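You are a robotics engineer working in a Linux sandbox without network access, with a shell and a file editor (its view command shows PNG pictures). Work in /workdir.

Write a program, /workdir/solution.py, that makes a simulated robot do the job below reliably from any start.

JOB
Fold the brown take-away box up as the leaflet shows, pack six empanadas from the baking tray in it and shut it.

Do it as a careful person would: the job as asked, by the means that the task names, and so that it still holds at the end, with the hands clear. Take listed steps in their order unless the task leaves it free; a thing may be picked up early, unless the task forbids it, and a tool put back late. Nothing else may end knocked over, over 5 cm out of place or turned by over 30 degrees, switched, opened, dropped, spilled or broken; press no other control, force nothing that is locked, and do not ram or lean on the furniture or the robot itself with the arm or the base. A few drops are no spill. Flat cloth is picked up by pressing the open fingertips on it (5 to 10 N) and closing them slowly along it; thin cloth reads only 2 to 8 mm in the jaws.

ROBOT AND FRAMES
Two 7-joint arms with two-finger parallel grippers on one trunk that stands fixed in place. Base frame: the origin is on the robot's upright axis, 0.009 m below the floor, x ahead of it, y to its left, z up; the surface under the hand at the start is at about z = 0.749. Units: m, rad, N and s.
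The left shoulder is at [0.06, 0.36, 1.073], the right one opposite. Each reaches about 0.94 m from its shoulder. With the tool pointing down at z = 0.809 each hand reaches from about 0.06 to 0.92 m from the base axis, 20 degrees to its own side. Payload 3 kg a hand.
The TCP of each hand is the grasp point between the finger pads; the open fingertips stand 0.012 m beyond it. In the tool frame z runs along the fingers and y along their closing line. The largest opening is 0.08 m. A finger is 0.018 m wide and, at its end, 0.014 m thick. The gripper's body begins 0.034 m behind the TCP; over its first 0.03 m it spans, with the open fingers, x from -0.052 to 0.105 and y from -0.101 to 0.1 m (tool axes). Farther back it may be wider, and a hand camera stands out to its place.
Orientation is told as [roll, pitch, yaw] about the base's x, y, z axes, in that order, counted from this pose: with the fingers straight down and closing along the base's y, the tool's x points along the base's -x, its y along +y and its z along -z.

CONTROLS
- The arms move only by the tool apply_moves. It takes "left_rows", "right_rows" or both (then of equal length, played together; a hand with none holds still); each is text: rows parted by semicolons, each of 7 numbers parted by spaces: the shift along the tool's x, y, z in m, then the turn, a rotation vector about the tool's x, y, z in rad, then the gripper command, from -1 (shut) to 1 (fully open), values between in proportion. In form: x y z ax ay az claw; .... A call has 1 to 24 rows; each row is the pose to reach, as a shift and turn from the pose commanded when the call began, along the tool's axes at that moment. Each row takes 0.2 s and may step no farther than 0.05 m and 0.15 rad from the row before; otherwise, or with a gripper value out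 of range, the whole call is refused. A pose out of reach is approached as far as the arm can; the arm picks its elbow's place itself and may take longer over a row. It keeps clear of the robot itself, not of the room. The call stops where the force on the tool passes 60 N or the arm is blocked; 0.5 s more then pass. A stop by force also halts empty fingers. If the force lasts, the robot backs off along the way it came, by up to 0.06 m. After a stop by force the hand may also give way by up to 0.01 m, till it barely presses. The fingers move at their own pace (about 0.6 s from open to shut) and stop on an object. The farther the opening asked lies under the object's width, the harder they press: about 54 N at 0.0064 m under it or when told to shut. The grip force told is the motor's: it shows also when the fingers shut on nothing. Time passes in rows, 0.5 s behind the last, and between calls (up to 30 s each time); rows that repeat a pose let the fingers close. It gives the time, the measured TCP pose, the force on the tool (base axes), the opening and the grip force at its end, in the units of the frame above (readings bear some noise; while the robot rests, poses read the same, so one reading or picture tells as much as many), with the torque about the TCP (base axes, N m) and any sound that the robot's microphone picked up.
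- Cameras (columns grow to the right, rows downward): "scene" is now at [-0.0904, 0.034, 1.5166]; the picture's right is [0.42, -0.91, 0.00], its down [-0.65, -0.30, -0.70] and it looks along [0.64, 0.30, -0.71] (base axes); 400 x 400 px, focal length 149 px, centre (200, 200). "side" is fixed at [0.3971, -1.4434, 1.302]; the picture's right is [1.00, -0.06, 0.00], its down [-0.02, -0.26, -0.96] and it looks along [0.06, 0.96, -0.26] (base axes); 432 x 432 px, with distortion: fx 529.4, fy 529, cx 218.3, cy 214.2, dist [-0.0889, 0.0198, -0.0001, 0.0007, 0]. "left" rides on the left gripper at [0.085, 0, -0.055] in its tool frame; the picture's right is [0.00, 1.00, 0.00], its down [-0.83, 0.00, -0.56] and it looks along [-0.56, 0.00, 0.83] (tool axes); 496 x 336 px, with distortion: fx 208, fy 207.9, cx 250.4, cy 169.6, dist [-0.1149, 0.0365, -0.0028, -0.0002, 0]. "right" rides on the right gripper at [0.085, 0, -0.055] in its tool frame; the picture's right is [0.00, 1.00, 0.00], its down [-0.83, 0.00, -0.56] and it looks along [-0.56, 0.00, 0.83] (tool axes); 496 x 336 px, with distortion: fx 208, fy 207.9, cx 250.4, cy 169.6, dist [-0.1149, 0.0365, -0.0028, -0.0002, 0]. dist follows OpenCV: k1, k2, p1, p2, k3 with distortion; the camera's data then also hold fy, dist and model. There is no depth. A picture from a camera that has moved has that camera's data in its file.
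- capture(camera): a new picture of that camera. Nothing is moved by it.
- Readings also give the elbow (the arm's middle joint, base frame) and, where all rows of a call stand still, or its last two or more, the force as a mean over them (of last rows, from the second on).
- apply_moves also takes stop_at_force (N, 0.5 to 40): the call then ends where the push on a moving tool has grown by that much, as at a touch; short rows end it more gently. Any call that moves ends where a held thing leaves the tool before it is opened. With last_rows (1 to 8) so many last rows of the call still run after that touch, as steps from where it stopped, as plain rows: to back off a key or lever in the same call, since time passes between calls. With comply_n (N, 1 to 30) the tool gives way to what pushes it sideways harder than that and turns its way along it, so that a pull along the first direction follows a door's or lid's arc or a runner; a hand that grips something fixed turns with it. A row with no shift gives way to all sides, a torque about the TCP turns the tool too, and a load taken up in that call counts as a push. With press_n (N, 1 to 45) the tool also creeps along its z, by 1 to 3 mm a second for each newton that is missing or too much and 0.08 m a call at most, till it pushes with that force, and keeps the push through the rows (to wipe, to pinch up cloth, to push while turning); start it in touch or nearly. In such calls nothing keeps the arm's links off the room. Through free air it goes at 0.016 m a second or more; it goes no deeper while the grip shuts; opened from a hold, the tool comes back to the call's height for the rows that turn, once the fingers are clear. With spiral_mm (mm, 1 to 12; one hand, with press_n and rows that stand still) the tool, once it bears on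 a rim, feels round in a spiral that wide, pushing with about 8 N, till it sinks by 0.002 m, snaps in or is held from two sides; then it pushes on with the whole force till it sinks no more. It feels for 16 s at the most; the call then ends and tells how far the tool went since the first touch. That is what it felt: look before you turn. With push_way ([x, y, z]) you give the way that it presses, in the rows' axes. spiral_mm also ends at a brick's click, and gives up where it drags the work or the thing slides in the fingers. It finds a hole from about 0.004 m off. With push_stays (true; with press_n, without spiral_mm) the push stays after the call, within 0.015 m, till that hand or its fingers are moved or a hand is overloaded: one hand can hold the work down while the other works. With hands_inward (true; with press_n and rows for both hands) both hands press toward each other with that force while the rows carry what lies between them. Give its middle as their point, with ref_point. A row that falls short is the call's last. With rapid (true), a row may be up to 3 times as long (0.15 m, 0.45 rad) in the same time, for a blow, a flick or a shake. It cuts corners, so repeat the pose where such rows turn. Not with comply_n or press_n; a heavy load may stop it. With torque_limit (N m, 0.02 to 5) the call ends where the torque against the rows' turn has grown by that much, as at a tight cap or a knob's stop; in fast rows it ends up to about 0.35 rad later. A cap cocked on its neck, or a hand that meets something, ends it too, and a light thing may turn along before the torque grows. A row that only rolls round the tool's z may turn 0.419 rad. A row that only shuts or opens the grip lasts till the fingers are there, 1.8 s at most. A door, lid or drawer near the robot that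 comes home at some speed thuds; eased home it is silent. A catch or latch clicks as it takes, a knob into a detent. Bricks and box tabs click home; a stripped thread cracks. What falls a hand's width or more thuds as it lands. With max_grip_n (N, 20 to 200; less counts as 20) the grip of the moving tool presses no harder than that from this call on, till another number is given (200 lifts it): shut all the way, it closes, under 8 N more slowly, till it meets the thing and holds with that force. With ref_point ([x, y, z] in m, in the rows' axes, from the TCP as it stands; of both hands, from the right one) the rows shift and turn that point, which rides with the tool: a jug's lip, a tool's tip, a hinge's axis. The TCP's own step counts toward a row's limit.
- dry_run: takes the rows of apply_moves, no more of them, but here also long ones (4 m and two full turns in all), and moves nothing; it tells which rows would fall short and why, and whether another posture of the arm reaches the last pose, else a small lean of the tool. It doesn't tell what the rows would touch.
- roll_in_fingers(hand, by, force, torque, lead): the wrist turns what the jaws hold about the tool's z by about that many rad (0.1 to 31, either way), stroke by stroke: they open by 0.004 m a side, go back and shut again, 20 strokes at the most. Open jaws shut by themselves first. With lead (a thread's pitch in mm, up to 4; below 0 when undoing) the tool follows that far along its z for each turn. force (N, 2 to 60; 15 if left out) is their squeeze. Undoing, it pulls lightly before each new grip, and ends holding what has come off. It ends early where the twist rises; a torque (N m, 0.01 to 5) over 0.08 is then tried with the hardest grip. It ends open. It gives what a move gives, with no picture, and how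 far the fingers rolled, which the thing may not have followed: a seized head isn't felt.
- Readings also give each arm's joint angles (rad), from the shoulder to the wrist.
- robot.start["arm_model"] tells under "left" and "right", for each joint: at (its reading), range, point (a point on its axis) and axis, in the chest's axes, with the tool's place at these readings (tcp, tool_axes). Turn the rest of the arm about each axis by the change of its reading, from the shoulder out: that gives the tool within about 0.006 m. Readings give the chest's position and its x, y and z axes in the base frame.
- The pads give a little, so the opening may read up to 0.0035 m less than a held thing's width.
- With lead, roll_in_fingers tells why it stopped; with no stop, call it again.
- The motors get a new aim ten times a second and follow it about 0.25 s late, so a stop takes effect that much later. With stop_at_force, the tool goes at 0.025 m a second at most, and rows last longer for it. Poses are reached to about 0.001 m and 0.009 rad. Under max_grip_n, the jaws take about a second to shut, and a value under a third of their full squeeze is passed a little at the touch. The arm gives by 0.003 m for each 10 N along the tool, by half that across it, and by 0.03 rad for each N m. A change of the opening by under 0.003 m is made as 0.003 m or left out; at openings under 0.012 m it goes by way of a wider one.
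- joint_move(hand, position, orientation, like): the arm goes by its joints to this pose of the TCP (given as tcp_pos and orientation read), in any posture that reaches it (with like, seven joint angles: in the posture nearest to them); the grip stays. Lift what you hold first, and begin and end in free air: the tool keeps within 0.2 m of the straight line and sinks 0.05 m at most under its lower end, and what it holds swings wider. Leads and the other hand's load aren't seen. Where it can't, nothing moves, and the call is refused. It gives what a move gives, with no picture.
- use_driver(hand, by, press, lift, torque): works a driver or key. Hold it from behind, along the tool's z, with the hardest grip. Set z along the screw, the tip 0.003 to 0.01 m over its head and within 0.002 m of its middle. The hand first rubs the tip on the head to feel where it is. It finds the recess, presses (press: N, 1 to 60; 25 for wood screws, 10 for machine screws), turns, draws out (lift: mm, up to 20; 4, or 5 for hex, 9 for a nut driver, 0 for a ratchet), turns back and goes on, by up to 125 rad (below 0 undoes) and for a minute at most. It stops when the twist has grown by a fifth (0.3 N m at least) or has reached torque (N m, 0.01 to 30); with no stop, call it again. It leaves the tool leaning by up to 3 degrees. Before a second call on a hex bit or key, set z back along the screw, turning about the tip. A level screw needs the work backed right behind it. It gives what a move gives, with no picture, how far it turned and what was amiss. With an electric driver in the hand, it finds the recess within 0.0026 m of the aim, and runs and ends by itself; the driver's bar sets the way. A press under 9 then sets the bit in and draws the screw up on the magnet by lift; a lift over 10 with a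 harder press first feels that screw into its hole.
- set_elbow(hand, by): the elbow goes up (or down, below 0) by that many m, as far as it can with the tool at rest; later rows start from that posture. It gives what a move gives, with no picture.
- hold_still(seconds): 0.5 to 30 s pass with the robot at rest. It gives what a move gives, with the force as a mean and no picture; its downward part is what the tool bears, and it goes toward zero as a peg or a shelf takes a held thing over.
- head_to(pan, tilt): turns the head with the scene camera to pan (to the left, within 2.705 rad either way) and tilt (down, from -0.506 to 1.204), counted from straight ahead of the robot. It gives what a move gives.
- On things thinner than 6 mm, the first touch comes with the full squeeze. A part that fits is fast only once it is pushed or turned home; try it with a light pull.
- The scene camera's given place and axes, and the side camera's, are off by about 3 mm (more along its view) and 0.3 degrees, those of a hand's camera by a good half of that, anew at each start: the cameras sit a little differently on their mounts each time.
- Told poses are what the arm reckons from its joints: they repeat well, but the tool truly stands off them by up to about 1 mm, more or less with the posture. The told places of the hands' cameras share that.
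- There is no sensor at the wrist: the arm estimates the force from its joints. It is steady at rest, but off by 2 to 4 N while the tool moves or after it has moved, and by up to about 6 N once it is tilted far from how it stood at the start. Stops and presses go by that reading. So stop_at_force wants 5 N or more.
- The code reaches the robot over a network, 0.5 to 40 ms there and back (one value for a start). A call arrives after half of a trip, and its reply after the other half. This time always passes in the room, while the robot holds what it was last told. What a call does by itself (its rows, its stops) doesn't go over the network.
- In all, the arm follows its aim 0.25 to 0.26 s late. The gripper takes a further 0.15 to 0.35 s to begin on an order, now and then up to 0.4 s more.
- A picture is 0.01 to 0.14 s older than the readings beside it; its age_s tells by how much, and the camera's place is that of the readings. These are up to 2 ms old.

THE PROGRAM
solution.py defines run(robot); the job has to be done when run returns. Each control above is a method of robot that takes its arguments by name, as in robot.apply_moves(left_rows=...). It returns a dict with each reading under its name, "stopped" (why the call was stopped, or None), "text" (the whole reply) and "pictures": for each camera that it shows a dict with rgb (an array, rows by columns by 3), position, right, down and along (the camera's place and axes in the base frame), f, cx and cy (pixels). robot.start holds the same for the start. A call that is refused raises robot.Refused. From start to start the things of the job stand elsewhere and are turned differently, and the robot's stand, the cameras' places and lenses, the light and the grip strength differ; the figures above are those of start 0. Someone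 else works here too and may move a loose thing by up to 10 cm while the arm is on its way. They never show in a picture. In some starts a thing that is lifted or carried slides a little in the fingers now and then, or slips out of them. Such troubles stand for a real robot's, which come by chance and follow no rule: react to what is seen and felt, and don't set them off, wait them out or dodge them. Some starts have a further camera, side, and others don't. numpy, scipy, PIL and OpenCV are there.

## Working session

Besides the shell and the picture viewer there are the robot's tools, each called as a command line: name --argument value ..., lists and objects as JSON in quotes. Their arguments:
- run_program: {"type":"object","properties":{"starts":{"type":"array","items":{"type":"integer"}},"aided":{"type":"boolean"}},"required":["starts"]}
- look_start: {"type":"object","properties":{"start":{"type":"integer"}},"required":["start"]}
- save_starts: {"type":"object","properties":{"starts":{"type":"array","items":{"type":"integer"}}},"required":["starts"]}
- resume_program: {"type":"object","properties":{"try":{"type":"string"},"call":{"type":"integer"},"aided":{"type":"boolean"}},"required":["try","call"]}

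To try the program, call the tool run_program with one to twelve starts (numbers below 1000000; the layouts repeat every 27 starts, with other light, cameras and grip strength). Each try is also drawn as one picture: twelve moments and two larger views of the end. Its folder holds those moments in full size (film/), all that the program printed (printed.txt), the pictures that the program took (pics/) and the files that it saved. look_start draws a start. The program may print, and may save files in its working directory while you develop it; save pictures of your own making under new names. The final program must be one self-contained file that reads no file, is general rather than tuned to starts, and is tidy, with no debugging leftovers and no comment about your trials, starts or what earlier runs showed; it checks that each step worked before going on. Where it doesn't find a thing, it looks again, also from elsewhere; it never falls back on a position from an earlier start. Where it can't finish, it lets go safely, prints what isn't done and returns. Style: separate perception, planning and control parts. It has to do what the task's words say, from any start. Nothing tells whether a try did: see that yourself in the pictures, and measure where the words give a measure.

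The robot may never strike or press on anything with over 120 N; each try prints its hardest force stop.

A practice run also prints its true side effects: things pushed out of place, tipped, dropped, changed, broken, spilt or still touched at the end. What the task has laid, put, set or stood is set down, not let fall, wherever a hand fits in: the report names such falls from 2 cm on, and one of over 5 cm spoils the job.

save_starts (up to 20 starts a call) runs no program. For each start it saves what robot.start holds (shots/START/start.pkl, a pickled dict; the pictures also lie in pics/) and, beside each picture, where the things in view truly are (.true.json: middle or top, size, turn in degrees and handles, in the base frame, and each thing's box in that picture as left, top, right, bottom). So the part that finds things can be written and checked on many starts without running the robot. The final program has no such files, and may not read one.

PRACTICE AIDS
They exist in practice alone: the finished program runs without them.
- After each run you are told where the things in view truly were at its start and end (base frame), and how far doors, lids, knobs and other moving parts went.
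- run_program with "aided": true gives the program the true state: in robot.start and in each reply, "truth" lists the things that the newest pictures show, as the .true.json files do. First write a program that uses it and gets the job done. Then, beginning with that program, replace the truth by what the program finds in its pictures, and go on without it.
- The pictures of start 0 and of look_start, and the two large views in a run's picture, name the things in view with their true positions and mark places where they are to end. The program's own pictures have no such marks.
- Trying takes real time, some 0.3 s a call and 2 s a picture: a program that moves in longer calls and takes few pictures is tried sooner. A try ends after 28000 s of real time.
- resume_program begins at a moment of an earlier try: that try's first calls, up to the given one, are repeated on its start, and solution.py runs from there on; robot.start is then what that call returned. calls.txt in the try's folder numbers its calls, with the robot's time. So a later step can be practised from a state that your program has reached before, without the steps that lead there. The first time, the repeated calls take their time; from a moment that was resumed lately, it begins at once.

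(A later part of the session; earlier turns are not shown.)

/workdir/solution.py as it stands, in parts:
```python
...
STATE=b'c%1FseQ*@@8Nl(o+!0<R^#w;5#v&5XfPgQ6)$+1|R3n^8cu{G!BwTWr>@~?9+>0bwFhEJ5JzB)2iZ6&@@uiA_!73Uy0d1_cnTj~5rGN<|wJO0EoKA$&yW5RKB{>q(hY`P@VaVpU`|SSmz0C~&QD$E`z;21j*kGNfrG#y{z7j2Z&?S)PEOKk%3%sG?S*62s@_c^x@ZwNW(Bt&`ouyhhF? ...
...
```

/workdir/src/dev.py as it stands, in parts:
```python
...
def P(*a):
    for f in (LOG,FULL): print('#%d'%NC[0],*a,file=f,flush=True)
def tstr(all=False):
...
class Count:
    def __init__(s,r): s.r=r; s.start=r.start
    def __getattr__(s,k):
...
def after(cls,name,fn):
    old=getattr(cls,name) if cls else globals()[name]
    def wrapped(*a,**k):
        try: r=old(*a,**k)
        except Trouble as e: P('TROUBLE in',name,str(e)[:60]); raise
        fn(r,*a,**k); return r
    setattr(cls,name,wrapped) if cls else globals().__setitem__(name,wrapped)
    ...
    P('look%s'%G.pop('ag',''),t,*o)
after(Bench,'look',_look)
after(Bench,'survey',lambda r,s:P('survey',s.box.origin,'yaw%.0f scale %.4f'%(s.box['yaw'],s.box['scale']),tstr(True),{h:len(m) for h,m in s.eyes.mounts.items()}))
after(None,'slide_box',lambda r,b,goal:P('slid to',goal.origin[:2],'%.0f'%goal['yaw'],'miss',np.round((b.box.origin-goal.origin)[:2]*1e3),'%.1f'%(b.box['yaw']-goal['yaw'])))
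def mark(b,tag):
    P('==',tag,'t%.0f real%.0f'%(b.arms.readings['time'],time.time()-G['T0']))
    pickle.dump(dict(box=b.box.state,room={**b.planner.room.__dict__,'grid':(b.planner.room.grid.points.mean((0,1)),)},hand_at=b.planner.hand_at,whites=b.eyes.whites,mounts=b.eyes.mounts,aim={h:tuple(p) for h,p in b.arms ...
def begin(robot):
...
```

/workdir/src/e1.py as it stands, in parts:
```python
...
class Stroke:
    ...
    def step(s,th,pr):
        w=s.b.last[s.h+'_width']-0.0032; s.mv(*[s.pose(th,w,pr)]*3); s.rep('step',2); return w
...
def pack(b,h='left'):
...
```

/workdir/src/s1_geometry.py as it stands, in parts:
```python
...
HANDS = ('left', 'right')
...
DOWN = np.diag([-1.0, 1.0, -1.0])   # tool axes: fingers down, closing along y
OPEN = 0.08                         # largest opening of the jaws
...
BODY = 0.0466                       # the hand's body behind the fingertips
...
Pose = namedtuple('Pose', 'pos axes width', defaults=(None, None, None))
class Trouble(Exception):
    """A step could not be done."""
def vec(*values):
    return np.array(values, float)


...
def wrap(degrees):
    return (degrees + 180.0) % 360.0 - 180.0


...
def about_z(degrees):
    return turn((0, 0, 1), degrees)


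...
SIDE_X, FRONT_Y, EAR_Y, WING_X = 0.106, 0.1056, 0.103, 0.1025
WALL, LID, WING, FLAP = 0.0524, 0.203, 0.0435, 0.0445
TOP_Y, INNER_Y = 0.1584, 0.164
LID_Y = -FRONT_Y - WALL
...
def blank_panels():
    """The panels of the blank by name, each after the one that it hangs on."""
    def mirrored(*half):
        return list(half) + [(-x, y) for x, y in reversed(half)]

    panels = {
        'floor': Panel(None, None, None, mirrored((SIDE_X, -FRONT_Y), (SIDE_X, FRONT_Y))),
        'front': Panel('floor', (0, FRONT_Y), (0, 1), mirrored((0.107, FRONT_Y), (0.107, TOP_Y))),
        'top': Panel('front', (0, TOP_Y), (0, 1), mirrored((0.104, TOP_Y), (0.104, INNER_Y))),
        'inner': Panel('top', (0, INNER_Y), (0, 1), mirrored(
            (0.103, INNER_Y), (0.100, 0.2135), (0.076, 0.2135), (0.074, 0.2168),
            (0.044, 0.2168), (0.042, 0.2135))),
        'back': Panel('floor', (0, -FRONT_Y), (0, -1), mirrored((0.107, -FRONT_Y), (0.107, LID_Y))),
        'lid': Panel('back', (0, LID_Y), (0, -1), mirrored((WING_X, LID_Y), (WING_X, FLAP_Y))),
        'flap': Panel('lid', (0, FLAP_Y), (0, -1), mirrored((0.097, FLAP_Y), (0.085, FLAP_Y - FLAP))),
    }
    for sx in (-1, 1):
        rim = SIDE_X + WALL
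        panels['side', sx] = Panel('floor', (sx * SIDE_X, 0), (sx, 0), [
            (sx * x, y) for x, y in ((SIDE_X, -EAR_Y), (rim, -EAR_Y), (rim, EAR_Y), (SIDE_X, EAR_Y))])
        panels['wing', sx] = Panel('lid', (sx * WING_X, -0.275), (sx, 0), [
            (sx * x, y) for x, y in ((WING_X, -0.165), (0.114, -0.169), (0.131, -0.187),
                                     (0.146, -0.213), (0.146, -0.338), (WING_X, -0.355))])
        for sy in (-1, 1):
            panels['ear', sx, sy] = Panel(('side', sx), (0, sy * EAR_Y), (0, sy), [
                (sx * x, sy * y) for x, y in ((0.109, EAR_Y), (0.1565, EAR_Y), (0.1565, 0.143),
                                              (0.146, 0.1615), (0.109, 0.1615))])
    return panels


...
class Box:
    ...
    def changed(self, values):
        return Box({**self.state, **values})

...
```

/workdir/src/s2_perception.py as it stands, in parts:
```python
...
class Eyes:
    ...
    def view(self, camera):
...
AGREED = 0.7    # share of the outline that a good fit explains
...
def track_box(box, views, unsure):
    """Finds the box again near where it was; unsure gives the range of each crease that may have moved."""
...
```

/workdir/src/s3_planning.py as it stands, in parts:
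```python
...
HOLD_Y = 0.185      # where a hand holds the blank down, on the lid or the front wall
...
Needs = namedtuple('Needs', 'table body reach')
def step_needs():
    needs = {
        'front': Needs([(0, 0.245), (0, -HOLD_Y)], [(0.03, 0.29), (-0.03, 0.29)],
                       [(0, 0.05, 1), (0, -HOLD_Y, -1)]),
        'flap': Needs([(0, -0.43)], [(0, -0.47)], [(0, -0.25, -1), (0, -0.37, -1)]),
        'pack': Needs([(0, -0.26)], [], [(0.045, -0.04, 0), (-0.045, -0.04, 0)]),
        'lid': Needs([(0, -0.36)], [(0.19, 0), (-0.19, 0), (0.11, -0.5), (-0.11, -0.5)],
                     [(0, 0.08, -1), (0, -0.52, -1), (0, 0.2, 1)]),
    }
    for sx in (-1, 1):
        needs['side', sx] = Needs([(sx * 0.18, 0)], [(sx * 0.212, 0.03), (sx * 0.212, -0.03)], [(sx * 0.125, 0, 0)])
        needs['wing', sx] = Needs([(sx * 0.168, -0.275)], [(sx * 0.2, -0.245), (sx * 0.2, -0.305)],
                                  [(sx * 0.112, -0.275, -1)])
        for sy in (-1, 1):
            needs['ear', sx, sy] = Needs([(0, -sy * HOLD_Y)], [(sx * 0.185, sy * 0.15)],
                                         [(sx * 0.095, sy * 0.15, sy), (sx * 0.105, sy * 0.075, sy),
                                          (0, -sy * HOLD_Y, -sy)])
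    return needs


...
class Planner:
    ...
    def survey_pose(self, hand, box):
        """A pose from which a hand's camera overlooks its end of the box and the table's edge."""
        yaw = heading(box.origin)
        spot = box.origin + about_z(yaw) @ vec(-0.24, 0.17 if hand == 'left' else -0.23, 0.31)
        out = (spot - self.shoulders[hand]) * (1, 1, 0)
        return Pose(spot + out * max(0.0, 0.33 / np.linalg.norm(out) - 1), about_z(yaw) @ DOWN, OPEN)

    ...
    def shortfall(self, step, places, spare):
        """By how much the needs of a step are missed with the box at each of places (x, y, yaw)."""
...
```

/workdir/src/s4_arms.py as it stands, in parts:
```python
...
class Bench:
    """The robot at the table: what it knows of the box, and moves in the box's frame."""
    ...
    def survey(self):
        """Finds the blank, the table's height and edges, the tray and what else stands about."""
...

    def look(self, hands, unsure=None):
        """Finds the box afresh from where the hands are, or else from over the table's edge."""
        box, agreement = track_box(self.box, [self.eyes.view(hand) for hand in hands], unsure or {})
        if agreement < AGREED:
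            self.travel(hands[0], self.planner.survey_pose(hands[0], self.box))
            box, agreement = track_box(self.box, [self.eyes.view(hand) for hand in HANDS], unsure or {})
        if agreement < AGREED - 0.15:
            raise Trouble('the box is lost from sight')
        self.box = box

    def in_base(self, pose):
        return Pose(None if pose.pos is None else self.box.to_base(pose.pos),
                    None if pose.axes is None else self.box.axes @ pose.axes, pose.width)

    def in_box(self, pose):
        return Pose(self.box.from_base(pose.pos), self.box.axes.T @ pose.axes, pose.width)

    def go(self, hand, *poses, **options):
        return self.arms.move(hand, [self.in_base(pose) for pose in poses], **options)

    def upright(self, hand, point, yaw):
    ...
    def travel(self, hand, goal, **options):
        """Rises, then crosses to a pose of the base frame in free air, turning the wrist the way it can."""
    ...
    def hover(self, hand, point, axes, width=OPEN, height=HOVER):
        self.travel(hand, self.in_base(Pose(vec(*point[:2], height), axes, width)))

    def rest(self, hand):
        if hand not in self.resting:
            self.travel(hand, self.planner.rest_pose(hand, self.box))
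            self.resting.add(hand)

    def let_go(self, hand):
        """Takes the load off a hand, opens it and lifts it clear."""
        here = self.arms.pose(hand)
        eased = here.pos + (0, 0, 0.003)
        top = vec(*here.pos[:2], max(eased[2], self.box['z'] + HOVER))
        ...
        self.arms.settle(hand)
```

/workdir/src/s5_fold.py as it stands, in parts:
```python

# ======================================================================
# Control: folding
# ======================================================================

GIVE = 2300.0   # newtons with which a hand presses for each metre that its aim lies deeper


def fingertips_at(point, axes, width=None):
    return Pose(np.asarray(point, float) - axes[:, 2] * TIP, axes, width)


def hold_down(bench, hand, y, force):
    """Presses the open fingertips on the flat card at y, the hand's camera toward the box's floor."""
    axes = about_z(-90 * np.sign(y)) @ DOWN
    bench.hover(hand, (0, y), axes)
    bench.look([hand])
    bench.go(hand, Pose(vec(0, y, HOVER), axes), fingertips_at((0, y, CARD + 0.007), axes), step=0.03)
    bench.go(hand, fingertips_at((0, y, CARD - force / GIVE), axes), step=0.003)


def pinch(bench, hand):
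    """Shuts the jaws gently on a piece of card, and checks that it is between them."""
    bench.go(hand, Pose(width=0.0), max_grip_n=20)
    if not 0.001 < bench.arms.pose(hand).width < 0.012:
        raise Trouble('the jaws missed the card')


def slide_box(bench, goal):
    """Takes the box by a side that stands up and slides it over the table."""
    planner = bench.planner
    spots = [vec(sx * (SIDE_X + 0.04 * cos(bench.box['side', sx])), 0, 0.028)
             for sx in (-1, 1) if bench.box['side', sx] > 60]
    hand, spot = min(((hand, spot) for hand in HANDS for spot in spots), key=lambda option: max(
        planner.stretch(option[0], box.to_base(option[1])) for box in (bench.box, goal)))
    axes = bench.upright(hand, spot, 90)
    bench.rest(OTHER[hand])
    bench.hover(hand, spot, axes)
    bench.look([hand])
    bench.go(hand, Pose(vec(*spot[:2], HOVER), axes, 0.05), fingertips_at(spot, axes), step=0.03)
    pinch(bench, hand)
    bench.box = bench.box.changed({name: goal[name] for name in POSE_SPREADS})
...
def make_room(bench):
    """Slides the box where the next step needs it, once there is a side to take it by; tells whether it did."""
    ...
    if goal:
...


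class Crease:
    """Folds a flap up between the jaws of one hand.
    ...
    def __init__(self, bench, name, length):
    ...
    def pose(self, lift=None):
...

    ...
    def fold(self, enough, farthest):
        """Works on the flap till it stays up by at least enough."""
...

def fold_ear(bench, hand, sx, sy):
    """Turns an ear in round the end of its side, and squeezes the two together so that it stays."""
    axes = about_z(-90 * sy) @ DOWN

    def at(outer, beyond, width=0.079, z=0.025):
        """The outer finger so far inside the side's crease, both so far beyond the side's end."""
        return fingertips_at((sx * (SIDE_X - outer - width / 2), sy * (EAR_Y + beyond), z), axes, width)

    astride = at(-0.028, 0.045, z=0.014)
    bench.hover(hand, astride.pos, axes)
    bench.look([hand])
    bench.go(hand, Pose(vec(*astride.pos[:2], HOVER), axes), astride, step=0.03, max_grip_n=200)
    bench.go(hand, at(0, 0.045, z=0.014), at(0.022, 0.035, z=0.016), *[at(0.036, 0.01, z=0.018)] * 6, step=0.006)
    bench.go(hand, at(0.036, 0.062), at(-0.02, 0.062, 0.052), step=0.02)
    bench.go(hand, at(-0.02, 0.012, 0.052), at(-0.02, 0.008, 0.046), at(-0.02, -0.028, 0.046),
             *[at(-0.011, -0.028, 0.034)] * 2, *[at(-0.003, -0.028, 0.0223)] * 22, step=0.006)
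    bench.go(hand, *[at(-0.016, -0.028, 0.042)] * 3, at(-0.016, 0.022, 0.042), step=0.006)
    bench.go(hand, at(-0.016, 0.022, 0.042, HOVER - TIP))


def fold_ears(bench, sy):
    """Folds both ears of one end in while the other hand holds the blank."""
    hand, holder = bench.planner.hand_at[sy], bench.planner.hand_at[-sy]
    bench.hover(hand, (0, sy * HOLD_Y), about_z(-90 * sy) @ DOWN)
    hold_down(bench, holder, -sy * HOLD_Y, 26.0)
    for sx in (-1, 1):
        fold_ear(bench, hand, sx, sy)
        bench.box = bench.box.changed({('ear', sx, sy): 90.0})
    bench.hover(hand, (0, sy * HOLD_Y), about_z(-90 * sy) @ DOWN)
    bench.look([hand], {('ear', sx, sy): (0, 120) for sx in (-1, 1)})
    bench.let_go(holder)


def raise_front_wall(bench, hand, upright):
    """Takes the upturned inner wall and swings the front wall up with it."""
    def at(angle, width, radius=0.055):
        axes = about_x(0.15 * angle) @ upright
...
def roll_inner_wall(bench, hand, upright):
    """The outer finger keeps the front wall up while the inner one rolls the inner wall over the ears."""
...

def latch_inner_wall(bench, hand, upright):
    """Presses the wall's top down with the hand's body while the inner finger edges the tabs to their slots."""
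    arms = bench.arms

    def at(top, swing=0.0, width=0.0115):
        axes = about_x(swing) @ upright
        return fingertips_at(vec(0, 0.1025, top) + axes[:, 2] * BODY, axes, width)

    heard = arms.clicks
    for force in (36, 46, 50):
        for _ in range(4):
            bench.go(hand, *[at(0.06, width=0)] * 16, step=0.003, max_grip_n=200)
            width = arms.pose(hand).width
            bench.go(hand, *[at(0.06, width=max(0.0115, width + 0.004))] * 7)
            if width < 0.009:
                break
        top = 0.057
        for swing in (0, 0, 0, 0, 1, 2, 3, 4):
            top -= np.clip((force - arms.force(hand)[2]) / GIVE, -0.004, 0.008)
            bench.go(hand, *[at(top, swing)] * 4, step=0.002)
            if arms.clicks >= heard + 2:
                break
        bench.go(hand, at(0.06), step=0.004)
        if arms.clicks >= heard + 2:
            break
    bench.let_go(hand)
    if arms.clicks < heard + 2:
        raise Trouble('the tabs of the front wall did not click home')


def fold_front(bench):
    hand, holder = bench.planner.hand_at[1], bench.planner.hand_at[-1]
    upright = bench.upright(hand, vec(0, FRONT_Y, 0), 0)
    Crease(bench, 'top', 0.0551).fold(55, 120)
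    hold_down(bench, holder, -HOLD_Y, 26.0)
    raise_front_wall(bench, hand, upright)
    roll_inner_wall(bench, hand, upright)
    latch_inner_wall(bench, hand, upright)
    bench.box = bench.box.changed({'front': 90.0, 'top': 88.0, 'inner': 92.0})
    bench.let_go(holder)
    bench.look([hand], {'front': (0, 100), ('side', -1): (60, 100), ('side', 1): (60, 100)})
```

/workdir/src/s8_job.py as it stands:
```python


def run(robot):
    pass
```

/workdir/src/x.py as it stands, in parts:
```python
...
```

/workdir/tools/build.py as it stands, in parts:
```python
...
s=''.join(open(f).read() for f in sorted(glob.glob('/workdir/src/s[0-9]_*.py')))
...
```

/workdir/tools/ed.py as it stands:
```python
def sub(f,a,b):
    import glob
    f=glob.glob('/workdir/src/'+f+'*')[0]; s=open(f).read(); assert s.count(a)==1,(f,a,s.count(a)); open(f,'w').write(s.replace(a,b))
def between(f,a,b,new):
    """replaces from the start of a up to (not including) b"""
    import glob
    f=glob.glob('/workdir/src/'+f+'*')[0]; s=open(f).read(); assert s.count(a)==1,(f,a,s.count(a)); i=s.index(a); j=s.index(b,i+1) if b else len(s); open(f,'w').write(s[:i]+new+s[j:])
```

```bash
cd /workdir && python - <<'E'
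exec(open('/workdir/tools/ed.py').read())
between('s5',"def latch_inner_wall",None,'''def latch_inner_wall(bench, hand, upright):
    """Nips the inner wall flat, then presses its top down with the hand's body while the jaws guide the tabs."""
    arms = bench.arms

    def at(top, width):
        return fingertips_at((0, EAR_Y, top - BODY), upright, width)

    heard = arms.clicks
    for guide in (0.0068, 0.0060, 0.0074, 0.0052):
        for _ in range(6):
            bench.go(hand, *[at(0.06, 0)] * 16, step=0.003, max_grip_n=200)
            width = arms.pose(hand).width
            bench.go(hand, *[at(0.06, width + 0.004)] * 7)
            if width < 0.009:
                break
        top = 0.058
        bench.go(hand, *[at(top, guide)] * 14)
        for force in (20, 32, 42, 48, 48):
            top -= np.clip((force - arms.force(hand)[2]) / GIVE, -0.004, 0.008)
            bench.go(hand, *[at(top, guide)] * 4, step=0.002)
            if arms.clicks >= heard + 2 and force > 20:
                break
        bench.go(hand, at(0.057, guide), step=0.004)
        if arms.clicks >= heard + 2:
            return
    raise Trouble('the tabs of the front wall did not click home')


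def close_front_wall(bench):
    """Rolls the inner wall over the ears and locks its tabs while the other hand holds the blank."""
    hand, holder = bench.planner.hand_at[1], bench.planner.hand_at[-1]
    upright = bench.upright(hand, vec(0, FRONT_Y, 0), 0)
    bench.hover(hand, (0, HOLD_Y), upright)
    hold_down(bench, holder, -HOLD_Y, 26.0)
    if bench.box['front'] < 25:
        raise_front_wall(bench, hand, upright)
    bench.box = bench.box.changed({'front': 50.0, 'top': 50.0, 'inner': 55.0})
    roll_inner_wall(bench, hand, upright)
    latch_inner_wall(bench, hand, upright)
    bench.box = bench.box.changed({'front': 90.0, 'top': 88.0, 'inner': 92.0, ('side', -1): 89.0, ('side', 1): 89.0})
    bench.let_go(hand)
    bench.let_go(holder)
    bench.look([hand], {'front': (0, 100)})
    if bench.box['front'] < 75:
        raise Trouble('the front wall does not stay up')
''')
sub('s5',"""    bench.let_go(holder)


def raise_front""","""    bench.let_go(holder)
    if min(bench.box['ear', sx, sy] for sx in (-1, 1)) < 60:
        raise Trouble('an ear does not stay in')


def raise_front""")
sub('s5',"""        fold_ear(bench, hand, sx, sy)
        bench.box = bench.box.changed({('ear', sx, sy): 90.0})
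""","""        if bench.box['ear', sx, sy] < 60:
            fold_ear(bench, hand, sx, sy)
            bench.box = bench.box.changed({('ear', sx, sy): 89.0})
""")
between('s3',"        for sy in (-1, 1):\n            needs['ear'","    return needs",'''    for sy in (-1, 1):
        needs['ears', sy] = Needs([(0, -sy * HOLD_Y)], [(0.185, sy * 0.15), (-0.185, sy * 0.15)], [
            (0, -sy * HOLD_Y, -sy), *((sx * x, sy * y, sy) for sx in (-1, 1) for x, y in ((0.095, 0.15), (0.105, 0.075)))])
''')
sub('s3',"""        'front': Needs([(0, 0.245), (0, -HOLD_Y)], [(0.03, 0.29), (-0.03, 0.29)],
                       [(0, 0.05, 1), (0, -HOLD_Y, -1)]),""","""        'top': Needs([(0, 0.245)], [(0.03, 0.29), (-0.03, 0.29)], [(0, 0.05, 1)]),
        'front': Needs([(0, -HOLD_Y)], [(0.03, 0.29), (-0.03, 0.29)], [(0, 0.05, 1), (0, -HOLD_Y, -1)]),""")
open('/workdir/src/s8_job.py','w').write('''

# ======================================================================
# The job
# ======================================================================

Step = namedtuple('Step', 'key words action')
ATTEMPTS = 3


def job_steps(bench):
    """The leaflet's steps in their order, with the packing before the lid is shut."""
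    def crease(name, words, length, enough, farthest):
        return Step(name, words, lambda: Crease(bench, name, length).fold(enough, farthest))

    place = vec(bench.box['x'], bench.box['y'], bench.box['yaw'])[None]
    sides = sorted((-1, 1), key=lambda sx: bench.planner.shortfall(('side', sx), place, 0.004)[0])
    return [
        *(crease(('side', sx), 'fold a side up', WALL, 72, 138) for sx in sides),
        Step(('ears', 1), 'fold the front ears in', lambda: fold_ears(bench, 1)),
        Step(('ears', -1), 'fold the back ears in', lambda: fold_ears(bench, -1)),
        crease('top', 'crease the inner wall', INNER_WALL, 55, 120),
        Step('front', 'lock the front wall', lambda: close_front_wall(bench)),
        *(crease(('wing', sx), 'fold a wing of the lid up', WING, 87, 157) for sx in sides),
        crease('flap', 'fold the flap of the lid up', FLAP, 84, 157),
        Step('pack', 'pack the empanadas', lambda: Packer(bench).pack()),
        Step('lid', 'shut the lid', lambda: Lid(bench).shut()),
    ]


def free_hands(bench):
    """Lets go of everything and lifts both hands clear, as far as that can be done."""
    for hand in HANDS:
        try:
            bench.let_go(hand)
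        except (Trouble, bench.robot.Refused) as trouble:
            print('The %s hand could not be lifted clear: %s' % (hand, trouble))


def do_step(bench, step):
    """Does a step; after a mishap it lets go, looks at the box again and tries anew."""
    for attempt in range(ATTEMPTS):
        try:
            if attempt:
                free_hands(bench)
                bench.look_around()
            make_room(bench)
            step.action()
            return
        except Trouble as trouble:
            if attempt == ATTEMPTS - 1:
                raise
            print('Trying again to %s: %s' % (step.words, trouble))


def run(robot):
    bench = Bench(robot)
    steps = [Step(None, 'find, fold, pack and shut the box', None)]
    try:
        bench.survey()
        steps = job_steps(bench)
        while steps:
            bench.steps_left = [step.key for step in steps]
            do_step(bench, steps[0])
            steps.pop(0)
        print('The box is folded, packed with six empanadas and shut.')
    except (Trouble, robot.Refused) as trouble:
        if bench.box is not None:
            free_hands(bench)
        print('Stopped: %s. Not done: %s.' % (trouble, '; '.join(step.words for step in steps)))
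''')
sub('s1',"TOP_Y, INNER_Y = 0.1584, 0.164","TOP_Y, INNER_Y, INNER_WALL = 0.1584, 0.164, 0.0551")
between('s4',"    def look(self","    def in_base",'''    def look(self, hands, unsure=None):
        """Finds the box afresh from where the hands are, or else from over the table's edge."""
        box, agreement = track_box(self.box, [self.eyes.view(hand) for hand in hands], unsure or {})
        if agreement >= AGREED:
            self.box = box
            return
        here = self.arms.aim[hands[0]]
        self.look_around(hands[:1], unsure)
        self.travel(hands[0], here)

    def look_around(self, hands=HANDS, unsure=None):
        """Takes hands back to where they overlook the table and finds the box from there."""
        for hand in hands:
            self.travel(hand, self.planner.survey_pose(hand, self.box))
        box, agreement = track_box(self.box, [self.eyes.view(hand) for hand in HANDS], unsure or {})
        if agreement < AGREED - 0.15:
            raise Trouble('the box is lost from sight')
        self.box = box

''')
sub('dev',"def __init__(s,r): s.r=r; s.start=r.start","def __init__(s,r): s.r=r; s.start=r.start; s.Refused=r.Refused")
sub('dev',"after(Bench,'look',_look)","after(Bench,'look',_look)\nafter(Bench,'look_around',lambda r,s,*a:P('around',G.pop('ag',''),tstr(True)))\n_print=print\ndef print(*a,**k): _print(*a,**k) if k else P('SAY',*[str(x)[:140] for x in a])")
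open('/workdir/src/x.py','w').write('''def traypics(b):
    b.rest('right')
    t=b.planner.room.tray; R=about_z(b.box['yaw'])@DOWN
    try:
        b.travel('left',Pose(t+b.box.axes@vec(-0.08,-0.04,0.24),R,OPEN)); b.eyes.view('left')
        E=[e for e in G['truth'] if e['name']=='empanada']
        for e in sorted(E,key=lambda e:e['centre'][1])[:2]:
            b.travel('left',Pose(vec(*e['centre'][:2],b.box['z']+0.1),about_z(wrap(2*e['yaw'])/2)@DOWN,OPEN)); b.eyes.view('left')
    except Trouble as e: P(e)
def run(robot):
    b=begin(robot); steps=job_steps(b)
    if STATE: steps=steps[[s.key for s in steps].index(G['tag']):]
    try:
        while steps:
            b.steps_left=[s.key for s in steps]; mark(b,steps[0].key)
            if steps[0].key=='pack': break
            do_step(b,steps.pop(0))
    except Trouble as e: P('END',e); free_hands(b)
    traypics(b)
    P('== end t%.0f real%.0f'%(b.arms.readings['time'],time.time()-G['T0']))
''')
E
python tools/build.py src/x.py
```

```text
(no output)
```

run_program --starts '[1,3,6,10,21]' --aided true

```text
start 1: the program ran to its end; ended at 556 s after 343 calls; force stops 0; side effects: none; picture: runs/051_start1/film.png
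truly, at the start (base frame, m): brown take-away box middle [0.662, 0.118, 0.751], turned 157.0 degrees; empanada middle [0.708, 0.47, 0.764], turned -20.0 degrees; brown take-away box inside top [0.661, 0.116, 0.752], turned 157.0 degrees; empanada middle [0.493, 0.456, 0.764], turned -14.0 degrees; empanada middle [0.685, 0.397, 0.764], turned -13.0 degrees; empanada middle [0.516, 0.529, 0.764], turned -19.0 degrees; empanada middle [0.589, 0.427, 0.764], turned -22.0 degrees; empanada middle [0.612, 0.499, 0.764], turned -15.0 degrees; brown take-away box right back ear middle [0.489, 0.047, 0.751], turned to 0.0 degrees (shut 90.0, open 0.0); brown take-away box right lid wing middle [0.447, -0.078, 0.751], turned to 0.0 degrees (shut 90.0, open 0.0); brown take-away box back wall middle [0.611, -0.004, 0.751], turned to -0.0 degrees (shut 90.0, open 0.0); brown take-away box lid middle [0.562, -0.122, 0.751], turned to 0.0 degrees (shut 90.0, open 0.0); brown take-away box right side middle [0.539, 0.169, 0.751], turned to 0.0 degrees (shut 90.0, open 0.0); baking tray middle [0.601, 0.463, 0.754], turned 73.0 degrees; brown take-away box right front ear middle [0.59, 0.291, 0.751], turned to -0.0 degrees (shut 90.0, open 0.0); brown take-away box lid flap middle [0.515, -0.236, 0.751], turned to 0.0 degrees (shut 90.0, open 0.0)
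truly, at the end (base frame, m): brown take-away box middle [0.59, 0.027, 0.751], turned -165.0 degrees; empanada middle [0.708, 0.47, 0.764], turned -20.0 degrees; brown take-away box inside top [0.591, 0.025, 0.752], turned -165.0 degrees; empanada middle [0.493, 0.456, 0.764], turned -14.0 degrees; empanada middle [0.685, 0.397, 0.764], turned -13.0 degrees; empanada middle [0.516, 0.529, 0.764], turned -19.0 degrees; empanada middle [0.589, 0.427, 0.764], turned -22.0 degrees; empanada middle [0.612, 0.499, 0.764], turned -15.0 degrees; baking tray middle [0.601, 0.463, 0.754], turned 73.0 degrees; brown take-away box left front ear middle [0.639, 0.146, 0.777], turned to 89.6 degrees (shut 90.0, open 0.0); brown take-away box wall top middle [0.564, 0.126, 0.804], turned to 82.6 degrees (shut 90.0, open 0.0); brown take-away box front wall middle [0.564, 0.129, 0.777], turned to 89.5 degrees (shut 90.0, open 0.0); brown take-away box inner wall middle [0.565, 0.123, 0.778], turned to 96.5 degrees (shut 90.0, open 0.0); brown take-away box right front ear middle [0.49, 0.107, 0.777], turned to 89.6 degrees (shut 90.0, open 0.0); brown take-away box left side middle [0.694, 0.054, 0.777], turned to 89.0 degrees (shut 90.0, open 0.0); brown take-away box right lid wing middle [0.537, -0.259, 0.751], turned to 0.1 degrees (shut 90.0, open 0.0)
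truly, parts that move: brown take-away box right back ear turns from 90 (shut) to 0 (open) degrees: 0 at the start, -19.7 to 153.4 on the way, 89 at the end; brown take-away box right lid wing turns from 90 (shut) to 0 (open) degrees: 0 at the start, 0 to 0.1 on the way, 0.1 at the end; brown take-away box back wall turns from 90 (shut) to 0 (open) degrees: -0 at the start, -1 to 0.3 on the way, -0 at the end; brown take-away box lid turns from 90 (shut) to 0 (open) degrees: 0 at the start, 0 to 0.8 on the way, 0.3 at the end; brown take-away box right side turns from 90 (shut) to 0 (open) degrees: 0 at the start, 0 to 144.6 on the way, 89.8 at the end; brown take-away box right front ear turns from 90 (shut) to 0 (open) degrees: -0 at the start, -19.7 to 152.4 on the way, 89.6 at the end; brown take-away box lid flap turns from 90 (shut) to 0 (open) degrees: 0 at the start, 0 to 0 on the way, 0 at the end; brown take-away box left lid wing turns from 90 (shut) to 0 (open) degrees: 0 at the start, 0 to 0.7 on the way, 0.7 at the end

start 3: the program ran to its end; ended at 308 s after 229 calls; force stops 3, the hardest at 90 N; side effects: none; picture: runs/051_start3/film.png
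truly, at the start (base frame, m): brown take-away box middle [0.494, -0.052, 0.744], turned 164.0 degrees; empanada middle [0.623, 0.419, 0.758], turned -17.0 degrees; brown take-away box inside top [0.494, -0.053, 0.745], turned 164.0 degrees; empanada middle [0.726, 0.382, 0.758], turned -22.0 degrees; empanada middle [0.519, 0.455, 0.758], turned -21.0 degrees; empanada middle [0.7, 0.308, 0.758], turned -15.0 degrees; empanada middle [0.493, 0.381, 0.758], turned -16.0 degrees; empanada middle [0.596, 0.345, 0.758], turned -24.0 degrees; brown take-away box left side middle [0.622, -0.088, 0.744], turned to 0.0 degrees (shut 90.0, open 0.0); brown take-away box left front ear middle [0.657, 0.039, 0.744], turned to -0.0 degrees (shut 90.0, open 0.0); brown take-away box front wall middle [0.53, 0.075, 0.744], turned to -0.0 degrees (shut 90.0, open 0.0); box leaflet middle [0.771, -0.163, 0.875], turned -93.0 degrees; brown take-away box wall top middle [0.538, 0.103, 0.744], turned to -0.0 degrees (shut 90.0, open 0.0); brown take-away box inner wall middle [0.546, 0.131, 0.744], turned to 0.0 degrees (shut 90.0, open 0.0); baking tray middle [0.61, 0.382, 0.747], turned 71.0 degrees; brown take-away box left back ear middle [0.586, -0.214, 0.744], turned to 0.0 degrees (shut 90.0, open 0.0)
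truly, at the end (base frame, m): brown take-away box middle [0.396, -0.156, 0.744], turned -174.0 degrees; empanada middle [0.623, 0.419, 0.758], turned -17.0 degrees; brown take-away box inside top [0.397, -0.158, 0.745], turned -174.0 degrees; empanada middle [0.726, 0.382, 0.758], turned -22.0 degrees; empanada middle [0.519, 0.455, 0.758], turned -21.0 degrees; empanada middle [0.7, 0.308, 0.758], turned -15.0 degrees; empanada middle [0.493, 0.381, 0.758], turned -16.0 degrees; empanada middle [0.596, 0.345, 0.758], turned -24.0 degrees; baking tray middle [0.61, 0.382, 0.747], turned 71.0 degrees; brown take-away box lid flap middle [0.436, -0.537, 0.744], turned to 0.0 degrees (shut 90.0, open 0.0); brown take-away box lid middle [0.424, -0.414, 0.744], turned to 0.0 degrees (shut 90.0, open 0.0); brown take-away box right lid wing middle [0.301, -0.431, 0.744], turned to 0.6 degrees (shut 90.0, open 0.0); brown take-away box left lid wing middle [0.547, -0.405, 0.744], turned to 0.5 degrees (shut 90.0, open 0.0); brown take-away box right back ear middle [0.3, -0.299, 0.77], turned to -0.4 degrees (shut 90.0, open 0.0); brown take-away box back wall middle [0.41, -0.288, 0.744], turned to -0.0 degrees (shut 90.0, open 0.0); brown take-away box left back ear middle [0.532, -0.274, 0.764], turned to 0.0 degrees (shut 90.0, open 0.0)
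truly, parts that move: brown take-away box left side turns from 90 (shut) to 0 (open) degrees: 0 at the start, 0 to 100.1 on the way, 52.4 at the end; brown take-away box left front ear turns from 90 (shut) to 0 (open) degrees: -0 at the start, -0 to 0.4 on the way, 0.3 at the end; brown take-away box front wall turns from 90 (shut) to 0 (open) degrees: -0 at the start, -0.1 to 0.1 on the way, 0.1 at the end; brown take-away box wall top turns from 90 (shut) to 0 (open) degrees: -0 at the start, -0 to -0 on the way, 0 at the end; brown take-away box inner wall turns from 90 (shut) to 0 (open) degrees: 0 at the start, 0 to 0 on the way, 0 at the end; brown take-away box left back ear turns from 90 (shut) to 0 (open) degrees: 0 at the start, 0 to 0 on the way, 0 at the end; brown take-away box right back ear turns from 90 (shut) to 0 (open) degrees: 0 at the start, -7.3 to 0.1 on the way, -0.4 at the end; brown take-away box right lid wing turns from 90 (shut) to 0 (open) degrees: 0 at the start, 0 to 0.6 on the way, 0.6 at the end

start 6: the program ran to its end; ended at 899 s after 604 calls; force stops 3, the hardest at 63 N; side effects: none; picture: runs/051_start6/film.png
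truly, at the start (base frame, m): brown take-away box middle [0.631, -0.024, 0.733], turned -178.0 degrees; empanada middle [0.632, 0.304, 0.747], turned 165.0 degrees; brown take-away box inside top [0.631, -0.026, 0.734], turned -178.0 degrees; empanada middle [0.649, 0.382, 0.747], turned 172.0 degrees; empanada middle [0.866, 0.335, 0.747], turned 171.0 degrees; empanada middle [0.758, 0.358, 0.747], turned 163.0 degrees; empanada middle [0.741, 0.281, 0.747], turned 170.0 degrees; empanada middle [0.85, 0.258, 0.747], turned 166.0 degrees; brown take-away box right side middle [0.498, -0.03, 0.733], turned to 0.0 degrees (shut 90.0, open 0.0); brown take-away box front wall middle [0.625, 0.108, 0.733], turned to -0.0 degrees (shut 90.0, open 0.0); brown take-away box right front ear middle [0.493, 0.102, 0.733], turned to -0.0 degrees (shut 90.0, open 0.0); brown take-away box wall top middle [0.624, 0.137, 0.733], turned to -0.0 degrees (shut 90.0, open 0.0); brown take-away box inner wall middle [0.623, 0.165, 0.733], turned to -0.0 degrees (shut 90.0, open 0.0); brown take-away box back wall middle [0.636, -0.156, 0.733], turned to -0.0 degrees (shut 90.0, open 0.0); brown take-away box right back ear middle [0.504, -0.161, 0.733], turned to 0.0 degrees (shut 90.0, open 0.0); brown take-away box left side middle [0.763, -0.019, 0.733], turned to 0.0 degrees (shut 90.0, open 0.0)
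truly, at the end (base frame, m): brown take-away box middle [0.629, -0.046, 0.733], turned -179.0 degrees; empanada middle [0.632, 0.304, 0.747], turned 165.0 degrees; brown take-away box inside top [0.629, -0.048, 0.734], turned -179.0 degrees; empanada middle [0.649, 0.382, 0.747], turned 172.0 degrees; empanada middle [0.866, 0.335, 0.747], turned 171.0 degrees; empanada middle [0.758, 0.358, 0.747], turned 163.0 degrees; empanada middle [0.741, 0.281, 0.747], turned 170.0 degrees; empanada middle [0.85, 0.258, 0.747], turned 166.0 degrees; baking tray middle [0.749, 0.319, 0.736], turned -102.0 degrees; brown take-away box left front ear middle [0.704, 0.058, 0.759], turned to 89.6 degrees (shut 90.0, open 0.0); brown take-away box wall top middle [0.626, 0.057, 0.786], turned to 82.4 degrees (shut 90.0, open 0.0); brown take-away box front wall middle [0.626, 0.059, 0.759], turned to 89.5 degrees (shut 90.0, open 0.0); brown take-away box inner wall middle [0.626, 0.053, 0.76], turned to 96.8 degrees (shut 90.0, open 0.0); brown take-away box right front ear middle [0.549, 0.055, 0.759], turned to 89.6 degrees (shut 90.0, open 0.0); brown take-away box left side middle [0.735, -0.044, 0.759], turned to 88.9 degrees (shut 90.0, open 0.0); brown take-away box right lid wing middle [0.534, -0.312, 0.754], turned to 95.4 degrees (shut 90.0, open 0.0)
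truly, parts that move: brown take-away box right side turns from 90 (shut) to 0 (open) degrees: 0 at the start, 0 to 144.8 on the way, 88.9 at the end; brown take-away box front wall turns from 90 (shut) to 0 (open) degrees: -0 at the start, -0.1 to 91.4 on the way, 89.5 at the end; brown take-away box right front ear turns from 90 (shut) to 0 (open) degrees: -0 at the start, -20.3 to 153.1 on the way, 89.6 at the end; brown take-away box wall top turns from 90 (shut) to 0 (open) degrees: -0 at the start, -0.2 to 84.3 on the way, 82.4 at the end; brown take-away box inner wall turns from 90 (shut) to 0 (open) degrees: -0 at the start, -0 to 124.3 on the way, 96.8 at the end; brown take-away box back wall turns from 90 (shut) to 0 (open) degrees: -0 at the start, -1.3 to 1.1 on the way, -0 at the end; brown take-away box right back ear turns from 90 (shut) to 0 (open) degrees: 0 at the start, -20.2 to 153 on the way, 87.8 at the end; brown take-away box left side turns from 90 (shut) to 0 (open) degrees: 0 at the start, 0 to 135.8 on the way, 88.9 at the end

start 10: the program ran to its end; ended at 751 s after 496 calls; force stops 16, the hardest at 163 N; side effects: none; picture: runs/051_start10/film.png
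truly, at the start (base frame, m): brown take-away box middle [0.511, 0.181, 0.734], turned 175.0 degrees; empanada middle [0.326, 0.559, 0.749], turned -168.0 degrees; brown take-away box inside top [0.511, 0.18, 0.736], turned 175.0 degrees; empanada middle [0.338, 0.48, 0.749], turned -175.0 degrees; empanada middle [0.551, 0.592, 0.749], turned -169.0 degrees; empanada middle [0.563, 0.513, 0.749], turned -174.0 degrees; empanada middle [0.45, 0.496, 0.749], turned -170.0 degrees; empanada middle [0.439, 0.575, 0.749], turned -177.0 degrees; brown take-away box back wall middle [0.499, 0.05, 0.734], turned to -0.0 degrees (shut 90.0, open 0.0); brown take-away box lid middle [0.487, -0.077, 0.734], turned to 0.0 degrees (shut 90.0, open 0.0); brown take-away box right back ear middle [0.367, 0.062, 0.734], turned to 0.0 degrees (shut 90.0, open 0.0); baking tray middle [0.445, 0.535, 0.738], turned -82.0 degrees; brown take-away box left back ear middle [0.63, 0.038, 0.734], turned to 0.0 degrees (shut 90.0, open 0.0); brown take-away box right lid wing middle [0.364, -0.07, 0.734], turned to 0.0 degrees (shut 90.0, open 0.0); brown take-away box left lid wing middle [0.609, -0.092, 0.734], turned to 0.0 degrees (shut 90.0, open 0.0); brown take-away box right side middle [0.379, 0.193, 0.734], turned to 0.0 degrees (shut 90.0, open 0.0)
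truly, at the end (base frame, m): brown take-away box middle [0.474, 0.132, 0.734], turned -178.0 degrees; empanada middle [0.326, 0.559, 0.749], turned -168.0 degrees; brown take-away box inside top [0.474, 0.13, 0.736], turned -178.0 degrees; empanada middle [0.338, 0.48, 0.749], turned -175.0 degrees; empanada middle [0.551, 0.592, 0.749], turned -169.0 degrees; empanada middle [0.563, 0.513, 0.749], turned -174.0 degrees; empanada middle [0.45, 0.496, 0.749], turned -170.0 degrees; empanada middle [0.439, 0.575, 0.749], turned -177.0 degrees; baking tray middle [0.445, 0.535, 0.738], turned -82.0 degrees; brown take-away box wall top middle [0.469, 0.272, 0.778], turned to 8.0 degrees (shut 90.0, open 0.0); brown take-away box inner wall middle [0.469, 0.261, 0.803], turned to 60.7 degrees (shut 90.0, open 0.0); brown take-away box front wall middle [0.469, 0.254, 0.755], turned to 50.8 degrees (shut 90.0, open 0.0); brown take-away box right front ear middle [0.39, 0.232, 0.764], turned to 88.0 degrees (shut 90.0, open 0.0); brown take-away box left front ear middle [0.552, 0.239, 0.765], turned to 88.1 degrees (shut 90.0, open 0.0); brown take-away box right side middle [0.365, 0.127, 0.761], turned to 83.7 degrees (shut 90.0, open 0.0); brown take-away box lid flap middle [0.49, -0.251, 0.735], turned to 0.2 degrees (shut 90.0, open 0.0)
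truly, parts that move: brown take-away box back wall turns from 90 (shut) to 0 (open) degrees: -0 at the start, -0.8 to 0.2 on the way, -0 at the end; brown take-away box lid turns from 90 (shut) to 0 (open) degrees: 0 at the start, 0 to 0.2 on the way, 0 at the end; brown take-away box right back ear turns from 90 (shut) to 0 (open) degrees: 0 at the start, -15 to 154.3 on the way, 89 at the end; brown take-away box left back ear turns from 90 (shut) to 0 (open) degrees: 0 at the start, -3.5 to 155.6 on the way, 90 at the end; brown take-away box right lid wing turns from 90 (shut) to 0 (open) degrees: 0 at the start, 0 to 0.2 on the way, 0.2 at the end; brown take-away box left lid wing turns from 90 (shut) to 0 (open) degrees: 0 at the start, 0 to 0.8 on the way, 0.8 at the end; brown take-away box right side turns from 90 (shut) to 0 (open) degrees: 0 at the start, 0 to 143.2 on the way, 83.7 at the end; brown take-away box inner wall turns from 90 (shut) to 0 (open) degrees: -0 at the start, -0 to 133.9 on the way, 60.7 at the end

start 21: the program ran to its end; ended at 952 s after 659 calls; force stops 1, the hardest at 63 N; side effects: none; picture: runs/051_start21/film.png
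truly, at the start (base frame, m): brown take-away box middle [0.606, 0.156, 0.739], turned -162.0 degrees; empanada middle [0.677, 0.636, 0.753], turned 13.0 degrees; brown take-away box inside top [0.606, 0.155, 0.74], turned -162.0 degrees; empanada middle [0.57, 0.605, 0.753], turned 18.0 degrees; empanada middle [0.699, 0.562, 0.753], turned 20.0 degrees; empanada middle [0.591, 0.53, 0.753], turned 11.0 degrees; empanada middle [0.462, 0.573, 0.753], turned 14.0 degrees; empanada middle [0.484, 0.499, 0.753], turned 19.0 degrees; brown take-away box right back ear middle [0.519, -0.009, 0.739], turned to 0.0 degrees (shut 90.0, open 0.0); brown take-away box back wall middle [0.646, 0.03, 0.739], turned to -0.0 degrees (shut 90.0, open 0.0); brown take-away box right side middle [0.479, 0.116, 0.739], turned to 0.0 degrees (shut 90.0, open 0.0); baking tray middle [0.581, 0.568, 0.742], turned 106.0 degrees; brown take-away box right lid wing middle [0.567, -0.132, 0.739], turned to 0.0 degrees (shut 90.0, open 0.0); brown take-away box lid middle [0.684, -0.091, 0.739], turned to 0.0 degrees (shut 90.0, open 0.0); brown take-away box left back ear middle [0.772, 0.071, 0.739], turned to 0.0 degrees (shut 90.0, open 0.0); brown take-away box left side middle [0.732, 0.196, 0.739], turned to 0.0 degrees (shut 90.0, open 0.0)
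truly, at the end (base frame, m): brown take-away box middle [0.557, 0.116, 0.739], turned -172.0 degrees; empanada middle [0.677, 0.636, 0.753], turned 13.0 degrees; brown take-away box inside top [0.557, 0.114, 0.74], turned -172.0 degrees; empanada middle [0.57, 0.605, 0.753], turned 18.0 degrees; empanada middle [0.699, 0.562, 0.753], turned 20.0 degrees; empanada middle [0.591, 0.53, 0.753], turned 11.0 degrees; empanada middle [0.462, 0.573, 0.753], turned 14.0 degrees; empanada middle [0.484, 0.499, 0.753], turned 19.0 degrees; baking tray middle [0.581, 0.568, 0.742], turned 106.0 degrees; brown take-away box left front ear middle [0.62, 0.228, 0.765], turned to 89.6 degrees (shut 90.0, open 0.0); brown take-away box wall top middle [0.543, 0.218, 0.791], turned to 89.3 degrees (shut 90.0, open 0.0); brown take-away box front wall middle [0.543, 0.221, 0.765], turned to 89.5 degrees (shut 90.0, open 0.0); brown take-away box inner wall middle [0.543, 0.214, 0.765], turned to 89.9 degrees (shut 90.0, open 0.0); brown take-away box right front ear middle [0.466, 0.207, 0.765], turned to 89.6 degrees (shut 90.0, open 0.0); scrap tray middle [0.678, -0.566, 0.749], turned -89.0 degrees; brown take-away box left side middle [0.663, 0.131, 0.765], turned to 89.2 degrees (shut 90.0, open 0.0)
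truly, parts that move: brown take-away box right back ear turns from 90 (shut) to 0 (open) degrees: 0 at the start, -12 to 155 on the way, 89.7 at the end; brown take-away box back wall turns from 90 (shut) to 0 (open) degrees: -0 at the start, -0.7 to 1.6 on the way, -0 at the end; brown take-away box right side turns from 90 (shut) to 0 (open) degrees: 0 at the start, 0 to 141.7 on the way, 89.2 at the end; brown take-away box right lid wing turns from 90 (shut) to 0 (open) degrees: 0 at the start, 0 to 161.5 on the way, 94.8 at the end; brown take-away box lid turns from 90 (shut) to 0 (open) degrees: 0 at the start, 0 to 1.3 on the way, 0 at the end; brown take-away box left back ear turns from 90 (shut) to 0 (open) degrees: 0 at the start, -3.5 to 154.1 on the way, 89 at the end; brown take-away box left side turns from 90 (shut) to 0 (open) degrees: 0 at the start, 0 to 137.5 on the way, 89.2 at the end; brown take-away box inner wall turns from 90 (shut) to 0 (open) degrees: -0 at the start, -6.3 to 108 on the way, 89.9 at the end
```

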